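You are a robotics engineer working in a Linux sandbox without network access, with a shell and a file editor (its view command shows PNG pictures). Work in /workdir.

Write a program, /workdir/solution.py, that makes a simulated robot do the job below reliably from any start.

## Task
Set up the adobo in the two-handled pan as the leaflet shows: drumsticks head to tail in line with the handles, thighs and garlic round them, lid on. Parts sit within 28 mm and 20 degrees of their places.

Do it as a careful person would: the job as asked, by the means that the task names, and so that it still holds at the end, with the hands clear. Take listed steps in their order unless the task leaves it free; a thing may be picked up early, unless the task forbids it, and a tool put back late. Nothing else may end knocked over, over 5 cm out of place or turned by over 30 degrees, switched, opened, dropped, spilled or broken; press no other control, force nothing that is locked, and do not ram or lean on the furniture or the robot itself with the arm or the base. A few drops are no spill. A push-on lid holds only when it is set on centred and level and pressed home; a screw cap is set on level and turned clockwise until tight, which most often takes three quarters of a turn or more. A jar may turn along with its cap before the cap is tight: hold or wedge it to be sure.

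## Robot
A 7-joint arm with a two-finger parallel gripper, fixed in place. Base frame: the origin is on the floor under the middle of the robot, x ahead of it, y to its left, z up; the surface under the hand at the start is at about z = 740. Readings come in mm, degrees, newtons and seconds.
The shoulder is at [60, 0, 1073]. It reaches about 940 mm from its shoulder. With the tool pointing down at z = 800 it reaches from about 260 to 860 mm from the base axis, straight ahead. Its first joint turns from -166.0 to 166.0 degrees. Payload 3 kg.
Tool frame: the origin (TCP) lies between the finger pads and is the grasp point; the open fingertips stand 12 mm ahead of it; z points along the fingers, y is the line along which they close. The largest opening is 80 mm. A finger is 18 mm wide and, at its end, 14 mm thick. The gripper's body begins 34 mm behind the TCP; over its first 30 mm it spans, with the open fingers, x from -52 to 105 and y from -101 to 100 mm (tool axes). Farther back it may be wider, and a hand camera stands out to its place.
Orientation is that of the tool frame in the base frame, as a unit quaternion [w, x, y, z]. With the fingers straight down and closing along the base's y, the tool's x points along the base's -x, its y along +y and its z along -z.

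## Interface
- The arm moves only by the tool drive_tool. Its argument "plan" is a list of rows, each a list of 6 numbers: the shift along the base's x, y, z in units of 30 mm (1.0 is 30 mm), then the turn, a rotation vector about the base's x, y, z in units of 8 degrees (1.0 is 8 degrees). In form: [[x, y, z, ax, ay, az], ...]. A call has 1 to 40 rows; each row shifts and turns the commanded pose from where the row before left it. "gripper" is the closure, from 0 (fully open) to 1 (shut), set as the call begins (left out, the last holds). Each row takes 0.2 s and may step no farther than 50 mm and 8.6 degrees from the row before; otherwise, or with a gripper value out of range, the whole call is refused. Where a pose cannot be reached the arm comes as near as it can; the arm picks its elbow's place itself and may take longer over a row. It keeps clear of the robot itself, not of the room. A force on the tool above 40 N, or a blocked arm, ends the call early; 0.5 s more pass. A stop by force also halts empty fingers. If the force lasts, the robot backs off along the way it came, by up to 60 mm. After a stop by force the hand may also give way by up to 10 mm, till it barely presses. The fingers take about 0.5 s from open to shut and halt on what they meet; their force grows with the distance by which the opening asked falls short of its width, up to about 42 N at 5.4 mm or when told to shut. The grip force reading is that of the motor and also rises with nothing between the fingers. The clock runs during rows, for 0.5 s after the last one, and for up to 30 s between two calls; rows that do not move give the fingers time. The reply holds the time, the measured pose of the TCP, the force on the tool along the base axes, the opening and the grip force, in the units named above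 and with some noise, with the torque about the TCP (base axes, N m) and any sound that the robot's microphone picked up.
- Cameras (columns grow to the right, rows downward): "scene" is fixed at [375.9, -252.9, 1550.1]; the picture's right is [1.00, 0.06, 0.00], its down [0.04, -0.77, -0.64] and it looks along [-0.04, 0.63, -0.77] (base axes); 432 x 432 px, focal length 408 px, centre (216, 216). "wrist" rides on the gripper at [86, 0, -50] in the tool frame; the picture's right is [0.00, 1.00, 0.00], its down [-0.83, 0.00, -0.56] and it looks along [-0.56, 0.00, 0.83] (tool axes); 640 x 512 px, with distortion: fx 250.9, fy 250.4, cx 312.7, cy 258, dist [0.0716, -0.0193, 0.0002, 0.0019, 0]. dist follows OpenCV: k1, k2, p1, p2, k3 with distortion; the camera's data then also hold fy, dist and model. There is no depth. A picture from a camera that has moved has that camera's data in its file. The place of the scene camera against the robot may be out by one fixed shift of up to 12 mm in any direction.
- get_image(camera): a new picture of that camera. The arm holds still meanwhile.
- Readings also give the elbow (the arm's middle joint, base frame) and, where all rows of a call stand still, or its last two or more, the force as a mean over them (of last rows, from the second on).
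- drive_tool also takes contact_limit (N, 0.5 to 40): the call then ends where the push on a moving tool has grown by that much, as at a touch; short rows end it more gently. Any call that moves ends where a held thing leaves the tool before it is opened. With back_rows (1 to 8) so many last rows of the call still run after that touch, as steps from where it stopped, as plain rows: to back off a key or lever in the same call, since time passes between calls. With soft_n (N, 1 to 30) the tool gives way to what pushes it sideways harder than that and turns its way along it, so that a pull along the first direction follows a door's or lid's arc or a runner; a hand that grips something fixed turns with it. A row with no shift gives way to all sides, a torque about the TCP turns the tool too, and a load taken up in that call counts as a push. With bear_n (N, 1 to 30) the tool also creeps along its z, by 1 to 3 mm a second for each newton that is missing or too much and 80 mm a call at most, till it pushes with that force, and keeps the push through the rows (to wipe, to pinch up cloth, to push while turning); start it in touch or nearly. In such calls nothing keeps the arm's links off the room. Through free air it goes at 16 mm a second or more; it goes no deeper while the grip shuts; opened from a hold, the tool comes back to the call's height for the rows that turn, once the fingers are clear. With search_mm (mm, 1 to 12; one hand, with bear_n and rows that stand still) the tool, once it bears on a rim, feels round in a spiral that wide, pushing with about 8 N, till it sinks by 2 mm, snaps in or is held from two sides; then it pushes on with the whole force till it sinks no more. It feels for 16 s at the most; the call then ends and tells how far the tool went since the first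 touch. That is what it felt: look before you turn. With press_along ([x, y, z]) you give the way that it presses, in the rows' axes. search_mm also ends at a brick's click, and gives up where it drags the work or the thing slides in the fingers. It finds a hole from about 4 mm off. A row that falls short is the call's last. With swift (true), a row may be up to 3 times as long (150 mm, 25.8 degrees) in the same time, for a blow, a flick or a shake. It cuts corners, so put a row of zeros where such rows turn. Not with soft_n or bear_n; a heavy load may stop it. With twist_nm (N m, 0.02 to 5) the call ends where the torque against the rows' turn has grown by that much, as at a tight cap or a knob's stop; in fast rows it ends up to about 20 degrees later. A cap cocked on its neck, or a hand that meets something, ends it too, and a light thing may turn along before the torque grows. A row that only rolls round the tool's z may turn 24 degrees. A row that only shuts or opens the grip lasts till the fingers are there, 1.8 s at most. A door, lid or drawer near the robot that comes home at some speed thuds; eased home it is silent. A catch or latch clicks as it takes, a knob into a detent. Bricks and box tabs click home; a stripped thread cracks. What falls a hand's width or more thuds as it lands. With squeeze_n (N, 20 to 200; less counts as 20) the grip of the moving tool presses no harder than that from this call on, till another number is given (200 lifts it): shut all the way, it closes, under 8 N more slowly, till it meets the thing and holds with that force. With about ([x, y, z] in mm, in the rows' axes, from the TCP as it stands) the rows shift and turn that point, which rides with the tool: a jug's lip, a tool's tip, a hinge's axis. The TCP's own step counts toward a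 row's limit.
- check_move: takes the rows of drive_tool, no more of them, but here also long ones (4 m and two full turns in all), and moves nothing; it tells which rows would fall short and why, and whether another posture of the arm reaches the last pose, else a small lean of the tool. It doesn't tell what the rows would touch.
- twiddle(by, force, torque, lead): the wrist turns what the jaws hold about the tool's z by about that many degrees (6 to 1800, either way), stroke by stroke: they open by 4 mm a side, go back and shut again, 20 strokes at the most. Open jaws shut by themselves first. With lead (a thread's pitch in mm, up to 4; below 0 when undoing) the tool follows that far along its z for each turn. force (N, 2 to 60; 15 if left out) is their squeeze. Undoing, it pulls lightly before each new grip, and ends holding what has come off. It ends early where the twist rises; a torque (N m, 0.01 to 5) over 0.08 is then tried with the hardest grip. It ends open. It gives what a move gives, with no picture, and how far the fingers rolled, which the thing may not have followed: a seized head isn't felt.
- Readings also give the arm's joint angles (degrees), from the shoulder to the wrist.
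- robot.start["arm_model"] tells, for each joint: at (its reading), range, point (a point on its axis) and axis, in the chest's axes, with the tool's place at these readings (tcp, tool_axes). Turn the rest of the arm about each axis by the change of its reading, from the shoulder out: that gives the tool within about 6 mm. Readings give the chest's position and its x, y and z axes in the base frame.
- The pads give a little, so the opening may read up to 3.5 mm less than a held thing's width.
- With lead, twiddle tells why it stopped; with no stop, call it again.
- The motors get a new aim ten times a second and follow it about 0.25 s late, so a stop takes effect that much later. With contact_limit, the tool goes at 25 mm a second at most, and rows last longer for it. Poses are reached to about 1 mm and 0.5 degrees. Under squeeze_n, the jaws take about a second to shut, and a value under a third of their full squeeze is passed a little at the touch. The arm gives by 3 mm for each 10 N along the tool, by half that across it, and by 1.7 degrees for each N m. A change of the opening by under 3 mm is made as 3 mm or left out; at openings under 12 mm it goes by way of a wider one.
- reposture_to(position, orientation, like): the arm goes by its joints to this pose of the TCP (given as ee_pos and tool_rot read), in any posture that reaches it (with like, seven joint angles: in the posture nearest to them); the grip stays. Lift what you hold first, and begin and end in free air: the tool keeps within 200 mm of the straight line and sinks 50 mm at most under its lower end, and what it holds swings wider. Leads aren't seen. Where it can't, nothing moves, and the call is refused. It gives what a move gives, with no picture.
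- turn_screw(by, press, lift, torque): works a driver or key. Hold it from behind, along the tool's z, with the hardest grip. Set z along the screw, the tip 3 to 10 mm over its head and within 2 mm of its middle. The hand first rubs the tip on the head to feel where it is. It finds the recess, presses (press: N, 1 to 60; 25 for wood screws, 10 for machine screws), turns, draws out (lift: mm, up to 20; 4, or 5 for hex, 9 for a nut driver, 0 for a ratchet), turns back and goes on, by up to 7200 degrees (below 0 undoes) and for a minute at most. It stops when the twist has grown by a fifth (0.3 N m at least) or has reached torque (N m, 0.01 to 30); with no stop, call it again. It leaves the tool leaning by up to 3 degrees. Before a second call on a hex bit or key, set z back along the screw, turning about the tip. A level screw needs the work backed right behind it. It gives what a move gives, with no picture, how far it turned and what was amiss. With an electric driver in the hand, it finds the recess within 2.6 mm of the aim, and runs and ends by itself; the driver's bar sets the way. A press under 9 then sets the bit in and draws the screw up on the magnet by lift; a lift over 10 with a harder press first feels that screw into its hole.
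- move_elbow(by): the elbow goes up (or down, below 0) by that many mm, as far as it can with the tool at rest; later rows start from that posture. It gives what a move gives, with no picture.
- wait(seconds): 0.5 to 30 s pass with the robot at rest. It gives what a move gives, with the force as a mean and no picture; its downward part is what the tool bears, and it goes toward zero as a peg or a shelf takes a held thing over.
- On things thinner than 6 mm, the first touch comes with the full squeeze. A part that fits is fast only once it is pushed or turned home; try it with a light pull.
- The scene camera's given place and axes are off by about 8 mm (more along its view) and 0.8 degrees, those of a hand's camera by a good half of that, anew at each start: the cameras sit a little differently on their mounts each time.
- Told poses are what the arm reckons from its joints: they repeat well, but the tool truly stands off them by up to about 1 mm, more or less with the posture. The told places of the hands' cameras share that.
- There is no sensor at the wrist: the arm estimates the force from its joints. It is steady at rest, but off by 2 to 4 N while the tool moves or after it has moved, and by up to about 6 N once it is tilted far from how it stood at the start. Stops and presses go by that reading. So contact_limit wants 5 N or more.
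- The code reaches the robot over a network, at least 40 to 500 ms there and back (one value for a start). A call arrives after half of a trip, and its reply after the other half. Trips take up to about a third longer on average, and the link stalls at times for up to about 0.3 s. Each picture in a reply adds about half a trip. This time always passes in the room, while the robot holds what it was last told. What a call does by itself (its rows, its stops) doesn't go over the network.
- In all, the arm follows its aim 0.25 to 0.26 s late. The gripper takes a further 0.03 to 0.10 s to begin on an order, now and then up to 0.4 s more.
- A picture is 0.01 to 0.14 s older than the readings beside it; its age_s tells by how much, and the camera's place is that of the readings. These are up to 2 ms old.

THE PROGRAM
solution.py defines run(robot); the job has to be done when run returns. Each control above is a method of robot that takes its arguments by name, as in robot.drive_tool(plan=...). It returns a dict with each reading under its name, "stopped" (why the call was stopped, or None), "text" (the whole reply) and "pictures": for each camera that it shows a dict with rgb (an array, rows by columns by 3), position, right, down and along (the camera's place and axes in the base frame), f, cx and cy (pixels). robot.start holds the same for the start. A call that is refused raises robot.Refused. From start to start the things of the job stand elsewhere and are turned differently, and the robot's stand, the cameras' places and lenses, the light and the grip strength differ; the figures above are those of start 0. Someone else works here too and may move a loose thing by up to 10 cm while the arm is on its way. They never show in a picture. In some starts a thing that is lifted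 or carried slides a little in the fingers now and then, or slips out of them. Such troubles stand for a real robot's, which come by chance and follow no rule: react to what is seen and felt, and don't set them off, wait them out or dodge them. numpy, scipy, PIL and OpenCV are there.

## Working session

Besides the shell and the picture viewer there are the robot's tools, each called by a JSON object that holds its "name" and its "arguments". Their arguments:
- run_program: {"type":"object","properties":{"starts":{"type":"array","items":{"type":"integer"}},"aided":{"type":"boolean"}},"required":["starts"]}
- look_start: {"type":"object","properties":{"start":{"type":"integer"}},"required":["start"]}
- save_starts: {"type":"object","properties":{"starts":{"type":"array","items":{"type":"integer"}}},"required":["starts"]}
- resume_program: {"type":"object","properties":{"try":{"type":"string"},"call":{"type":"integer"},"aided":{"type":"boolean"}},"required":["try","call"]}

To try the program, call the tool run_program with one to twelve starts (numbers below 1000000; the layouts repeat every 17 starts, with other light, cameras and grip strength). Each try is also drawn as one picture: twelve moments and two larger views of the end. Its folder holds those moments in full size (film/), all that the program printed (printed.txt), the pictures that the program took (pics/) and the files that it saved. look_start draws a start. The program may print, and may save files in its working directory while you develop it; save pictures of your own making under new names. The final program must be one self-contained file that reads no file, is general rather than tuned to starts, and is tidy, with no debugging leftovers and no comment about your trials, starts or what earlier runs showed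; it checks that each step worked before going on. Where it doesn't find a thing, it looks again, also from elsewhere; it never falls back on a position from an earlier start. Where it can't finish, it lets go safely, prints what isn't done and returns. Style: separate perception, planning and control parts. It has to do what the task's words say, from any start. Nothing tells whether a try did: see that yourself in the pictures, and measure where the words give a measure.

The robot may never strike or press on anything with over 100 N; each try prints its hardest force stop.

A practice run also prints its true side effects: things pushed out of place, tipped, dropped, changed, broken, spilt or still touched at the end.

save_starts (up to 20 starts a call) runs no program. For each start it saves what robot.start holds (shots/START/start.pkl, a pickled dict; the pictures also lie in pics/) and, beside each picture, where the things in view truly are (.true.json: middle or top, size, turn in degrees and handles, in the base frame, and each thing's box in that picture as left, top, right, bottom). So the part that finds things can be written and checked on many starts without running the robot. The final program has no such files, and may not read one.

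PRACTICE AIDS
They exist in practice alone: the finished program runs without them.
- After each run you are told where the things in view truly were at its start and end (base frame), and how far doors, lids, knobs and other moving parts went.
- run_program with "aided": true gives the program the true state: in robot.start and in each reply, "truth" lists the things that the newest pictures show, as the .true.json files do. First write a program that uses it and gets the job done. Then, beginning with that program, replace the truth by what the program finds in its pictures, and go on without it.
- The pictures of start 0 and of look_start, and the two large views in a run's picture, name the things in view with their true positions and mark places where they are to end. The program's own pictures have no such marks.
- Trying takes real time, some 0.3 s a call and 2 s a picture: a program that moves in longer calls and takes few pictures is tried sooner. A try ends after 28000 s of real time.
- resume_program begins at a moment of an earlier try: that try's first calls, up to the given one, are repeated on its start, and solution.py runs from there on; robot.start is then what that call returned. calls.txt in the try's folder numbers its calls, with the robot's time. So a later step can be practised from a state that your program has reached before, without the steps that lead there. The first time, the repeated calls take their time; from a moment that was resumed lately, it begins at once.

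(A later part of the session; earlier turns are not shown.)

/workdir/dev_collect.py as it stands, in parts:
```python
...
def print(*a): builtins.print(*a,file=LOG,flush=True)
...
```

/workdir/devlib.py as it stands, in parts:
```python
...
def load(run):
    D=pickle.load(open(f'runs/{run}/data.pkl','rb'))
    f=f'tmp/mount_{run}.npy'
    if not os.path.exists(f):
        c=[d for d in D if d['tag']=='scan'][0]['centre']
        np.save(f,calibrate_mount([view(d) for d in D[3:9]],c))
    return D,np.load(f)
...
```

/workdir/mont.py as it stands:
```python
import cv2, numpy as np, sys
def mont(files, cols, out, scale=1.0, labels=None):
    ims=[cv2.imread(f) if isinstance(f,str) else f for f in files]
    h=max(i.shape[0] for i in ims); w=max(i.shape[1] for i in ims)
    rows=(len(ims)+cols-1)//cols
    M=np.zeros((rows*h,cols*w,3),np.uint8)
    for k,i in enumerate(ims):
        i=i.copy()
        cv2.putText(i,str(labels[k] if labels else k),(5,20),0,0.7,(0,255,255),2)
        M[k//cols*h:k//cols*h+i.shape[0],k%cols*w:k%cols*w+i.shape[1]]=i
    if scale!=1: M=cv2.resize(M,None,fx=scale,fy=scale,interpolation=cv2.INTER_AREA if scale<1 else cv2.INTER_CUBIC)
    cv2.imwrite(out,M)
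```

View /workdir/start0/pics/000_scene.png

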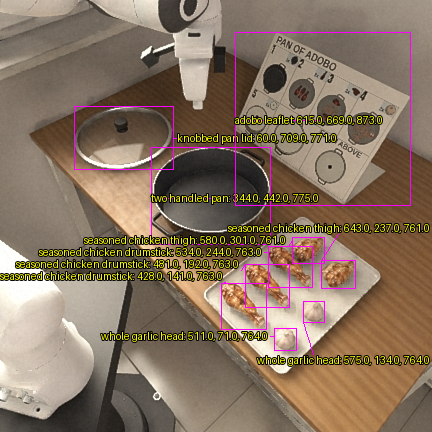

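```bash
cd /workdir && cat explore3.py; cat devlib8.py t_cook.py; ls shots; ls tmp | head -80
```

```text
import numpy as np, pickle, cv2, builtins
LOG=open('log.txt','w')
def print(*a): builtins.print(*a,file=LOG,flush=True)
from scipy.spatial.transform import Rotation as Rot

def R_of(q): return Rot.from_quat([q[1],q[2],q[3],q[0]])
FLIP=Rot.from_matrix(np.diag([-1.,1,-1]))
def ori(yaw,pitch=0,roll=0): return Rot.from_euler('ZYX',[yaw,-pitch,roll],degrees=True)*FLIP
az=lambda p:np.degrees(np.arctan2(p[1],p[0]-60))
def unwrap(yaw,p): return (yaw-az(p)+135)%360-135+az(p)
def rz(a,v): return Rot.from_euler('z',a,degrees=True).apply(v)
class A:
    def __init__(s,r): s.r=r; s.last=r.start; s.pics=[]
    def go(s,p,ang,step=35,**k):
        p0=np.array(s.last['ee_pos']); R0=R_of(s.last['tool_rot'])
        a0=(R0*FLIP.inv()).as_euler('ZYX',degrees=True)*[1,-1,1]; a0[0]=unwrap(a0[0],p0)
        a1=np.array(ang,float); a1[0]=unwrap(a1[0],p)
        d=np.array(p)-p0
        n=int(max(1,np.ceil(np.linalg.norm(d)/step),np.ceil(np.linalg.norm(a1-a0)/7.5)))
        Rs=[R0]+[ori(*(a0+(a1-a0)*(i+1)/n)) for i in range(n)]
        rows=[list(d/n/30)+list((Rs[i+1]*Rs[i].inv()).as_rotvec(degrees=True)/8) for i in range(n)]+[[0]*6]
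        for i in range(0,len(rows),40):
            s.last=s.r.drive_tool(plan=rows[i:i+40],**k)
            if s.last['stopped']: break
        if s.last['stopped'] or np.linalg.norm(np.array(s.last['ee_pos'])-p)>2: print('  go',np.round(p),s.last['ee_pos'],s.last['stopped'],s.last['wrist_force'],s.last['joint angles'])
        return s.last
    def grip(s,w,**k):
        s.last=s.r.drive_tool(plan=[[0]*6]*3,gripper=1-w/80,**k)
        print('  grip',round(w,1),s.last['grip_width'],s.last['grasp_force'],s.last['wrist_force'],s.last['ee_pos'],s.last['stopped'])
    def snap(s,tag):
        r=s.r.get_image(camera='wrist')
        s.pics.append(dict(tag=tag,pic=r['pictures']['wrist'],ee=s.last['ee_pos'],rot=s.last['tool_rot'],w=s.last['grip_width'],truth=r.get('truth')))
        return r['truth']
def near(T,name,p):
    c=[t for t in T if name in t['name']]
    return min(c,key=lambda t:np.linalg.norm(np.array(t['centre'])[:2]-p[:2])) if c else None
def show(tag,t,pan):
    if t is None: print('  ',tag,None); return
    print('  ',tag,np.round(rz(-pan['yaw'],np.array(t['centre'])-[*pan['centre'][:2],0])),(t['yaw']-pan['yaw']+180)%360-180,'tilt',t['tilt'],t['foot_top_z'])
def run(robot):
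  a=A(robot)
  try:
    T=robot.start['truth']
    get=lambda n:[t for t in T if n in t['name']]
    pan=get('handled')[0]; lid=get('lid')[0]
    if np.cos(np.radians(pan['yaw']+90-az(pan['centre'])))<0: pan['yaw']+=180
    pc=np.array([*pan['centre'][:2],0]); py=pan['yaw']
    D=get('drumstick');H=get('thigh');G=get('garlic')
    p=np.array(a.last['ee_pos']); a.go([p[0],p[1],1080],(az(p),0,0))
    seq=[-15,35,85] if az(p)<35 else [85,35,-15]
    for z in seq:
        q=np.array([60,0,1080])+rz(z,[490,0,0])
        a.go((np.array(a.last['ee_pos'])+q)/2*[1.05,1.05,1],(az((np.array(a.last['ee_pos'])+q)/2),-5,0))
        a.go(q,(z,-5,0)); a.snap('survey')
    food=np.mean([t['centre'] for t in D+H+G],0)
    def look(tag,target,yaw,pitch,dist,side=0):
        R=ori(yaw,pitch); p=np.array(target)-R.apply([-0.39,0,0.92])*dist-R.apply([86,side,-50])
        a.go(p,(yaw,pitch,0)); return a.snap(tag)
    look('pantop',pan['centre'],az(pc),-20,330)
    look('tray',food,az(food)+80,-5,270)
    look('tray',food,az(food)-60,-10,270)
    look('tray',food,az(food),-22,270,-35)
    look('tray',food,az(food),-22,270,35)
    jobs=[(H[0],None),]
    jobs=[(D[0],(0,-1,-90),-22,769,769,64),(D[1],(-57,0,90),-22,770,780,64),(D[2],(57,0,90),-32,770,780,54),
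          (H[0],(0,92,0),-12,766,798,70),(H[1],(0,-93,180),-12,766,798,70),(G[0],(-103,0,0),0,767,780,64),(G[1],(103,0,0),0,767,780,64)]
    for t,(tx,ty,tyaw),gx,gz,rz_,ow in jobs:
        name=t['name'].split()[-1] if 'garlic' not in t['name'] else 'garlic'
        print(name)
        c=np.array(t['centre'])
        a.go([c[0],c[1],900],(az(c),0,0),gripper=1-ow/80)
        t=near(a.snap('pre'),name,c) or t; print('  moved',np.array(t['centre'])-c); c=np.array(t['centre'])
        oy=t['yaw'] if name!='garlic' else D[0]['yaw']+90
        turn=py+tyaw-oy
        g=c+rz(oy,[gx,0,0]); g[2]=gz
        tp=pc+rz(py,[tx,ty,0])+rz(py+tyaw,[gx,0,0]); tp[2]=rz_
        yaw=min([oy,oy+180],key=lambda y:max(abs(unwrap(y,g)-az(g)-45),abs(unwrap(y+turn,tp)-az(tp)-45)))
        a.go([g[0],g[1],830],(yaw,0,0)); a.go([g[0],g[1],800],(yaw,0,0))
        a.snap('above')
        a.go(g,(yaw,0,0),contact_limit=8)
        a.grip(0,squeeze_n=30)
        a.go([g[0],g[1],860],(yaw,0,0),step=20)
        show('lifted',near(a.snap('lifted'),name,c),dict(centre=c,yaw=oy))
        a.go([tp[0],tp[1],860],(yaw+turn,0,0),step=25)
        roll=0
        if name=='thigh': roll=10*np.sign(np.dot(rz(yaw+turn,[0,1,0]),tp-pc))
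        a.go([tp[0],tp[1],825],(yaw+turn,0,roll),step=25)
        show('over',near(a.snap('over'),name,tp),pan)
        a.go(tp,(yaw+turn,0,roll),contact_limit=6)
        show('down',near(a.snap('down'),name,tp),pan)
        a.grip(min(80,a.last['grip_width']+6))
        a.go([tp[0],tp[1],880],(yaw+turn,0,roll),step=15)
        a.go([pc[0],pc[1],960],(az(pc),-20,0),gripper=0)
        T=a.snap('pan'); n=near(T,'handled',pc); print('  pan moved',np.array(n['centre'][:2])-pc[:2]); pc=np.array([*n['centre'][:2],0]); pan['centre']=n['centre']
        for t in T:
            if np.linalg.norm((np.array(t['centre'])-pc)[:2])<140 and 'pan' not in t['name']: show(t['name'][-9:],t,pan)
    a.go(np.array(a.last['ee_pos'])+rz(az(pc),[0,60,0]),(az(pc),-20,0)); a.snap('pan2')
    c=np.array(lid['centre']); pt=float(np.clip((np.hypot(c[0]-60,c[1])-770)/3.2,0,25)); o=(az(c),pt,0)
    a.go(c*[1,1,0]+rz(az(c),[-60,0,980]),o,gripper=0)
    lid=near(a.snap('lidfar'),'lid',c); print('lid moved',np.array(lid['centre'])-c); c=np.array(lid['centre'])
    a.go([c[0],c[1],900],o,gripper=0)
    a.snap('lidpre')
    a.go([c[0],c[1],825],o)
    a.snap('lidabove')
    a.go([c[0],c[1],794],o,contact_limit=6)
    a.grip(0,squeeze_n=60)
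    a.snap('lidgrip')
    a.go([c[0],c[1],885],o,step=15); print(a.last['wrist_force'],a.last['grip_width'])
    show('lid',near(a.snap('lidlift'),'lid',c),lid)
    o=(az(pc),pt,0)
    a.go([pc[0],pc[1],885],o,step=20)
    show('lid',near(a.snap('lidover'),'lid',c),pan)
    a.go([pc[0],pc[1],850],o,contact_limit=10)
    show('lid',near(a.snap('liddown'),'lid',c),pan)
    a.grip(80)
    a.go([pc[0],pc[1],1000],o)
    show('lid',near(look('end',pan['centre'],az(pc),-20,330),'lid',c),pan)
  finally:
    pickle.dump(a.pics,open('views.pkl','wb'))
import pickle,os,numpy as np,cv2
from core import *
from mont import mont
def tool(d):
    w,x,y,z=d['rot']; return Pose(np.array(d['ee'],float),Rotation.from_quat([x,y,z,w]).as_matrix())
def load8(s):
    D=pickle.load(open(f'runs/008_start{s}/views.pkl','rb')); f=f'tmp/mount8_{s}.npy'
    if not os.path.exists(f):
        c=[t for t in D[4]['truth'] if 'tray' in t['name']][0]['centre']
        np.save(f,calibrate_mount([View(d['pic'],tool(d),d['w'],np.zeros(6)) for d in D[3:8]],c))
    return D,np.load(f)
def v8(d,m=np.zeros(6)): return View(d['pic'],tool(d),d['w'],m)
S8=(1,2,4,5,6,7,8,9)
def tr(T,n): return [t for t in T if n in t['name']]
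from devlib8 import *
import core,time
log=[]
ob=core._best_cell
def bc(*a):
    r=ob(*a); log.append(round(float(r[1]),2)); return r
core._best_cell=bc
def L():
    o=list(log); log.clear(); return o
def e(a,t): return None if a is None else (a[:2]-np.array(t['centre'][:2])).round(1)
for s in S8:
    D,m=load8(s); T=[t for d in D[:4] for t in d['truth']]; pan=tr(T,'handled')[0]; lid=tr(T,'lid')[0]
    food=dict(centre=np.mean([t['centre'] for t in tr(D[4]['truth'],'chicken')+tr(D[4]['truth'],'garlic')],0))
    V=[v8(d) for d in D[:3]]; t0=time.time()
    pc=spot_pan(V); print(s,'pan',e(pc,pan),L(),end=' '); print('lid',e(spot_lid(V,pc),lid),L(),end=' '); print('food',[e(f,food) for f in spot_food(V,pc)],round(time.time()-t0,1)); L()
    P=locate_pan([v8(D[3],m)],pc); print('   fine',e(P.p,pan),round(wrap(2*(yaw_of(P.R[:,0])-pan['yaw']))/2,1),L(),end=' ')
    for d in D:
        if d['tag'] in('lidfar','lidpre','lidabove'): print(d['tag'],e(locate_lid([v8(d,m)],np.array(lid['centre'])+30,740),lid),L(),end=' ')
        if d['tag'] in('end','lidover'):
            l=tr(d['truth'],'lid')[0]; print(d['tag'],e(locate_lid([v8(d,m)],np.array(l['centre'])+30,l['centre'][2]-31.5),l),L(),end=' ')
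    print('\n   rim',end=' ')
    for d in D:
        if d['tag'] in('over','lidover'): 
            p=tr(d['truth'],'handled')[0]; print(e(locate_rim([v8(d,m)],pc+20),p),L(),end='')
    print()
0
1
10
11
12
13
14
15
16
2
3
4
5
6
7
8
9
a.png
b.png
c.png
d.png
fit_17_0.png
fit_17_1.png
fit_17_2.png
fit_17_3.png
fit_17_4.png
fit_17_5.png
fit_17_6.png
fit_17_7.png
fit_19_0.png
fit_19_1.png
fit_19_2.png
fit_19_3.png
fit_19_4.png
fit_19_5.png
fit_19_6.png
fit_19_7.png
fit_22_0.png
fit_22_1.png
fit_22_2.png
fit_22_3.png
fit_22_4.png
fit_22_5.png
fit_22_6.png
fit_22_7.png
fit_26_0.png
fit_26_1.png
fit_26_2.png
fit_26_3.png
fit_26_4.png
fit_26_5.png
fit_26_6.png
fit_26_7.png
fit_28_0.png
fit_28_1.png
fit_28_2.png
fit_28_3.png
fit_28_4.png
fit_28_5.png
fit_28_6.png
fit_28_7.png
fit_30_0.png
fit_30_1.png
fit_30_2.png
fit_30_3.png
fit_30_4.png
fit_30_5.png
fit_30_6.png
fit_30_7.png
fit_32_0.png
fit_32_1.png
fit_32_2.png
fit_32_3.png
fit_32_4.png
fit_32_5.png
fit_32_6.png
fit_32_7.png
fit_33_0.png
fit_33_1.png
fit_33_2.png
fit_33_3.png
fit_33_4.png
fit_33_5.png
fit_33_6.png
fit_33_7.png
fix0.npy
fix1.npy
fix11.npy
fix2.npy
fix6.npy
fix7.npy
fix8.npy
fix9.npy
mount8_1.npy
mount8_2.npy
mount8_4.npy
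mount8_5.npy
```

```bash
cd /workdir && python3 - <<'E'
import json,glob,numpy as np
for s in range(17):
    f=glob.glob(f'shots/{s}/pics/*scene*.true.json')
    if not f: print(s,'none'); continue
    T=json.load(open(f[0]))
    T=T if isinstance(T,list) else T.get('things',T)
    if s==0: print(json.dumps(T[:3]))
    def d(n):
        return [(round(np.hypot(t['centre'][0]-60,t['centre'][1])),round(np.degrees(np.arctan2(t['centre'][1],t['centre'][0]-60)))) for t in T if n in t['name']]
    print(s,'pan',d('handled'),'lid',d('lid'),'leaf',d('leaflet'),'food',d('chicken')+d('garlic'), [t['name'] for t in T if not any(k in t['name'] for k in ('handled','lid','leaflet','chicken','garlic'))])
E
```

```text
[{"name": "two handled pan", "centre": [344.0, 442.0, 775.0], "size": [294.0, 364.0, 71.0], "yaw": -40.0, "tilt": 0, "foot_top_z": [740.0, 811.0], "box": [151, 147, 270, 244]}, {"name": "seasoned chicken drumstick", "centre": [428.0, 141.0, 763.0], "size": [122.0, 47.0, 38.0], "yaw": -46.0, "tilt": 3, "foot_top_z": [742.0, 784.0], "box": [221, 283, 266, 329]}, {"name": "seasoned chicken drumstick", "centre": [481.0, 192.0, 763.0], "size": [122.0, 47.0, 38.0], "yaw": -46.0, "tilt": 3, "foot_top_z": [742.0, 784.0], "box": [245, 264, 289, 307]}]
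0 pan [(525, 57)] lid [(709, 90)] leaf [(869, 50)] food [(394, 21), (463, 25), (533, 27), (601, 30), (629, 22), (457, 9), (532, 15)] []
1 pan [(572, 54)] lid [(734, 85)] leaf [] food [(475, 23), (547, 25), (619, 27), (688, 29), (710, 22), (524, 12), (606, 16)] ['white enamel tray']
2 pan [(551, 60)] lid [(715, 92)] leaf [] food [(400, 25), (490, 29), (560, 32), (626, 35), (657, 27), (487, 15), (561, 20)] ['white enamel tray']
3 pan [(475, 60)] lid [(681, 95)] leaf [] food [(358, 25), (429, 28), (500, 31), (569, 34), (594, 25), (404, 11), (488, 14)] ['white enamel tray']
4 pan [(480, 63)] lid [(702, 95)] leaf [(823, 61)] food [(358, 25), (429, 28), (500, 31), (569, 34), (594, 25), (384, 9), (511, 15)] ['white enamel tray']
5 pan [(588, 64)] lid [(799, 92)] leaf [] food [(448, 34), (522, 35), (595, 35), (668, 36), (677, 29), (478, 21), (564, 24)] []
6 pan [(487, 62)] lid [(693, 95)] leaf [] food [(373, 26), (443, 29), (516, 31), (586, 33), (607, 25), (424, 10), (505, 18)] ['white enamel tray']
7 pan [(620, 58)] lid [(809, 87)] leaf [] food [(516, 29), (586, 31), (656, 33), (724, 36), (752, 29), (545, 18), (652, 23)] []
8 pan [(517, 55)] lid [(664, 89)] leaf [] food [(435, 20), (503, 24), (572, 26), (639, 29), (670, 22), (515, 9), (576, 15)] []
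9 pan [(604, 65)] lid [(816, 88)] leaf [] food [(419, 35), (492, 37), (565, 38), (636, 40), (652, 32), (486, 23), (546, 26)] []
10 pan [(666, 64)] lid [(822, 88)] leaf [] food [(493, 38), (566, 39), (641, 39), (714, 40), (720, 33), (504, 23), (605, 29)] ['white enamel tray']
11 pan [(486, 23)] lid [(727, 55)] leaf [] food [(334, -13), (407, -11), (480, -10), (552, -8), (567, -17), (376, -29), (484, -23)] ['white enamel tray']
12 pan [(488, 57)] lid [(674, 92)] leaf [(816, 47)] food [(385, 20), (461, 24), (523, 27), (591, 30), (620, 22), (431, 4), (525, 14)] ['white enamel tray']
13 pan [(557, 10)] lid [(721, 44)] leaf [] food [(470, -24), (537, -21), (607, -18), (673, -15), (704, -22), (535, -34), (626, -28)] ['white enamel tray']
14 pan [(585, 54)] lid [(748, 81)] leaf [] food [(462, 24), (532, 27), (603, 29), (672, 31), (698, 24), (532, 11), (584, 15)] []
15 pan [(596, 66)] lid [(810, 93)] leaf [] food [(431, 34), (503, 36), (576, 37), (646, 39), (665, 32), (524, 24), (586, 26)] []
16 pan [(632, 59)] lid [(794, 86)] leaf [] food [(474, 31), (546, 33), (618, 34), (688, 36), (708, 29), (521, 20), (639, 22)] ['white enamel tray']
```

```bash
cd /workdir && ls runs/008_start1 runs/008_start1/film && cat runs/008_start1/printed.txt | tail -30 && cat t_fit.py
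```

```text
runs/008_start1:
calls.txt
film
film.png
log.txt
pics
printed.txt
solution.py
views.pkl

runs/008_start1/film:
00_0s.png
01_16s.png
02_35s.png
03_54s.png
04_72s.png
05_90s.png
06_121s.png
07_145s.png
08_175s.png
09_205s.png
10_240s.png
11_277s.png
from devlib import *
import time,sys
KIND={'k':DRUMSTICK,'h':THIGH,'d':GARLIC}
def draw(s,pcs,scale=2):
    im=cv2.resize(np.uint8(s.colour[...,::-1]),None,fx=scale,fy=scale,interpolation=cv2.INTER_CUBIC)
    f=lambda X:np.int32(((X[...,:2]-s.grid.origin)/s.grid.cell+.5)*scale)
    for p in pcs:
        m=np.zeros(im.shape[:2],np.uint8); u=f(p.pose.apply(p.shape.skin)); u=u[((u>=0)&(u<len(m))).all(1)]; m[u[:,1],u[:,0]]=1; m=cv2.morphologyEx(m,cv2.MORPH_CLOSE,disc(3))
        cv2.drawContours(im,cv2.findContours(m,0,1)[0],-1,{'d':(0,255,0),'t':(255,255,0),'g':(255,0,255)}[p.shape.name[0]],1)
        cv2.line(im,f(p.pose.p),f(p.pose.apply([0,0,25])),(0,0,255),2)
    return im[::-1].copy()
def compare(s,T,pcs,rows,tag):
    used=set()
    for t in tr(T,'chicken')+tr(T,'garlic'):
        sh=KIND[t['name'][-1]]; d=level_distance(t['centre'],s.grid.centre)
        c=[p for p in pcs if level_distance(p.pose.p,t['centre'])<22 and abs(p.pose.p[2]-t['centre'][2])<15]
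        if not c:
            if d<170: print(tag,'MISSED',sh.name,round(d),t['tilt'],t['centre'])
            continue
        p=min(c,key=lambda p:level_distance(p.pose.p,t['centre'])); used.add(p)
        ey=wrap(yaw_of(p.pose.R[:,0])-t['yaw']) if not sh.standing else 0
        row=(sh.name,t['tilt'],p.tilt,*(p.pose.p-t['centre']),ey,p.match,d); 
        if p.shape is not sh: print(tag,'WRONG',p.shape.name,sh.name,np.round(row[1:],1),round(p.match,2)); continue
        rows.append(row)
        if d<170 and (abs(p.tilt-t['tilt'])>(14 if t['tilt']<10 else 30) or abs(ey)>10 or np.hypot(*row[3:5])>7): print(tag,'off',sh.name,np.round(row[1:7]),round(p.match,2))
    for p in pcs:
        if p not in used: print(tag,'FALSE',p.shape.name,p.pose.p.round(),round(p.match,2),round(level_distance(p.pose.p,s.grid.centre)))
def summary(rows):
    for n in ('drumstick','thigh','garlic'):
        for up in (True,False):
            a=np.array([r[1:] for r in rows if r[0]==n and (r[1]<10)==up and r[-1]<170])
            if len(a): print(n,up,len(a),'tilt err',np.percentile(abs(a[:,1]-a[:,0]),[50,95]).round(1),'xy',np.percentile(np.hypot(a[:,2],a[:,3]),[50,95]).round(1),'z',np.percentile(a[:,4],[5,50,95]).round(1),'yaw',np.percentile(a[:,5],[2,50,98]).round(1),'match',np.percentile(a[:,6],[0,5,50]).round(2))
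if __name__=='__main__':
    rows=[];t0=time.time();n=0
    for r in RUNS:
        pat=Looks.of_tray(scans(r)[0][0]); print(r,round(pat.neutral,3))
        for k,(s,T) in enumerate(scans(r)):
            F=PieceFitter(s,pat); pcs=F.pieces(); n+=1
            F.learn_patterns(pcs)
            compare(s,T,pcs,rows,f'{r[-2:]}/{k}'); cv2.imwrite(f'tmp/fit_{r[-2:]}_{k}.png',draw(s,pcs))
    summary(rows); print((time.time()-t0)/n)
```

View /workdir/runs/008_start1/film.png

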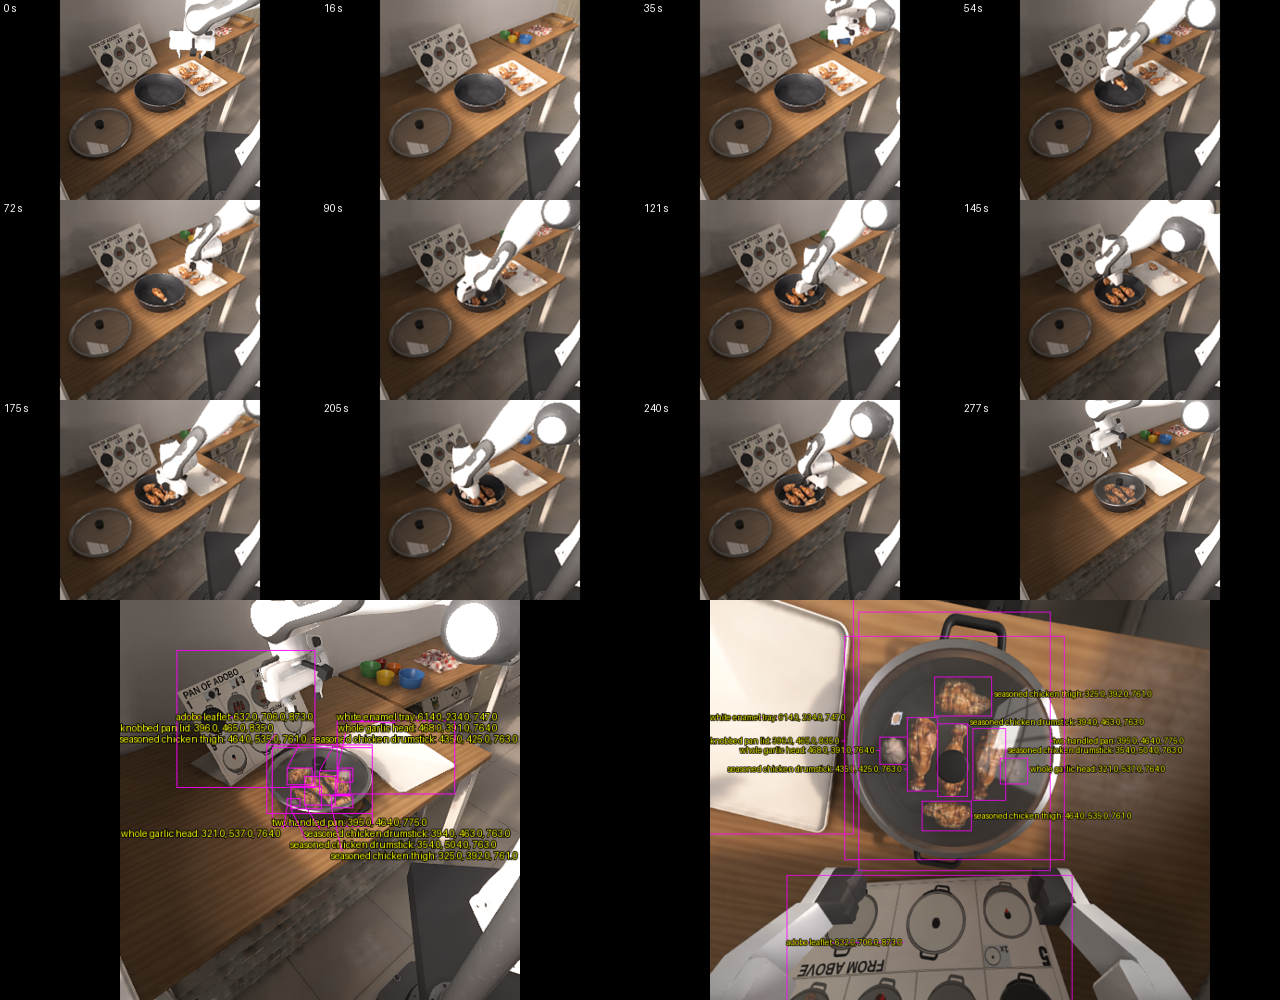

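```bash
cd /workdir && time python3 t_fit.py | tail -30
```

```text
011_start17 0.033
17/7 off garlic [110.  96.   0.  10.   0.   0.] 0.81
011_start19 0.012
19/1 WRONG thigh drumstick [ 54.  132.2   0.    4.7  -6.1 -20.3   0.6 106.7] 0.64
011_start22 -0.021
011_start26 -0.002
26/5 off drumstick [171. 134.   2.   0.  -1.   9.] 0.7
011_start28 -0.002
28/4 off drumstick [171. 137.  -1.  -3.  -0.  -2.] 0.76
011_start30 0.003
30/6 off garlic [ 0. 14. -2. -1.  0.  0.] 0.82
011_start32 0.04
32/7 off garlic [101. 118.   6.  -4.   1.   0.] 0.77
011_start33 -0.003
33/7 off garlic [ 34. 116.  -4.   2.  -8.   0.] 0.74
drumstick True 85 tilt err [1.8 4.3] xy [0.8 1.8] z [-1.7 -0.2  1.2] yaw [-2.5 -0.8  1.1] match [0.5  0.73 0.83]
drumstick False 44 tilt err [ 1.5 25.7] xy [1.2 2.7] z [-2.6 -0.5  1.8] yaw [-2.6  0.8  3.8] match [0.56 0.57 0.73]
thigh True 53 tilt err [2.4 5.2] xy [0.9 2. ] z [-2.2 -1.2  0.5] yaw [-3.   0.4  3.3] match [0.62 0.75 0.84]
thigh False 6 tilt err [2.1 2.3] xy [1.1 2.3] z [-0.2  0.7  2.8] yaw [-6.7 -5.5 -4.7] match [0.79 0.79 0.81]
garlic True 23 tilt err [2.2 6.5] xy [0.8 1.9] z [-0.5  0.6  2.2] yaw [0. 0. 0.] match [0.63 0.69 0.79]
garlic False 16 tilt err [ 3.8 37.4] xy [2.8 8.2] z [-4.1  0.1  2.2] yaw [0. 0. 0.] match [0.47 0.63 0.79]
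3.422117657959461
real	3m40.942s
user	3m38.165s
sys	0m2.576s
```

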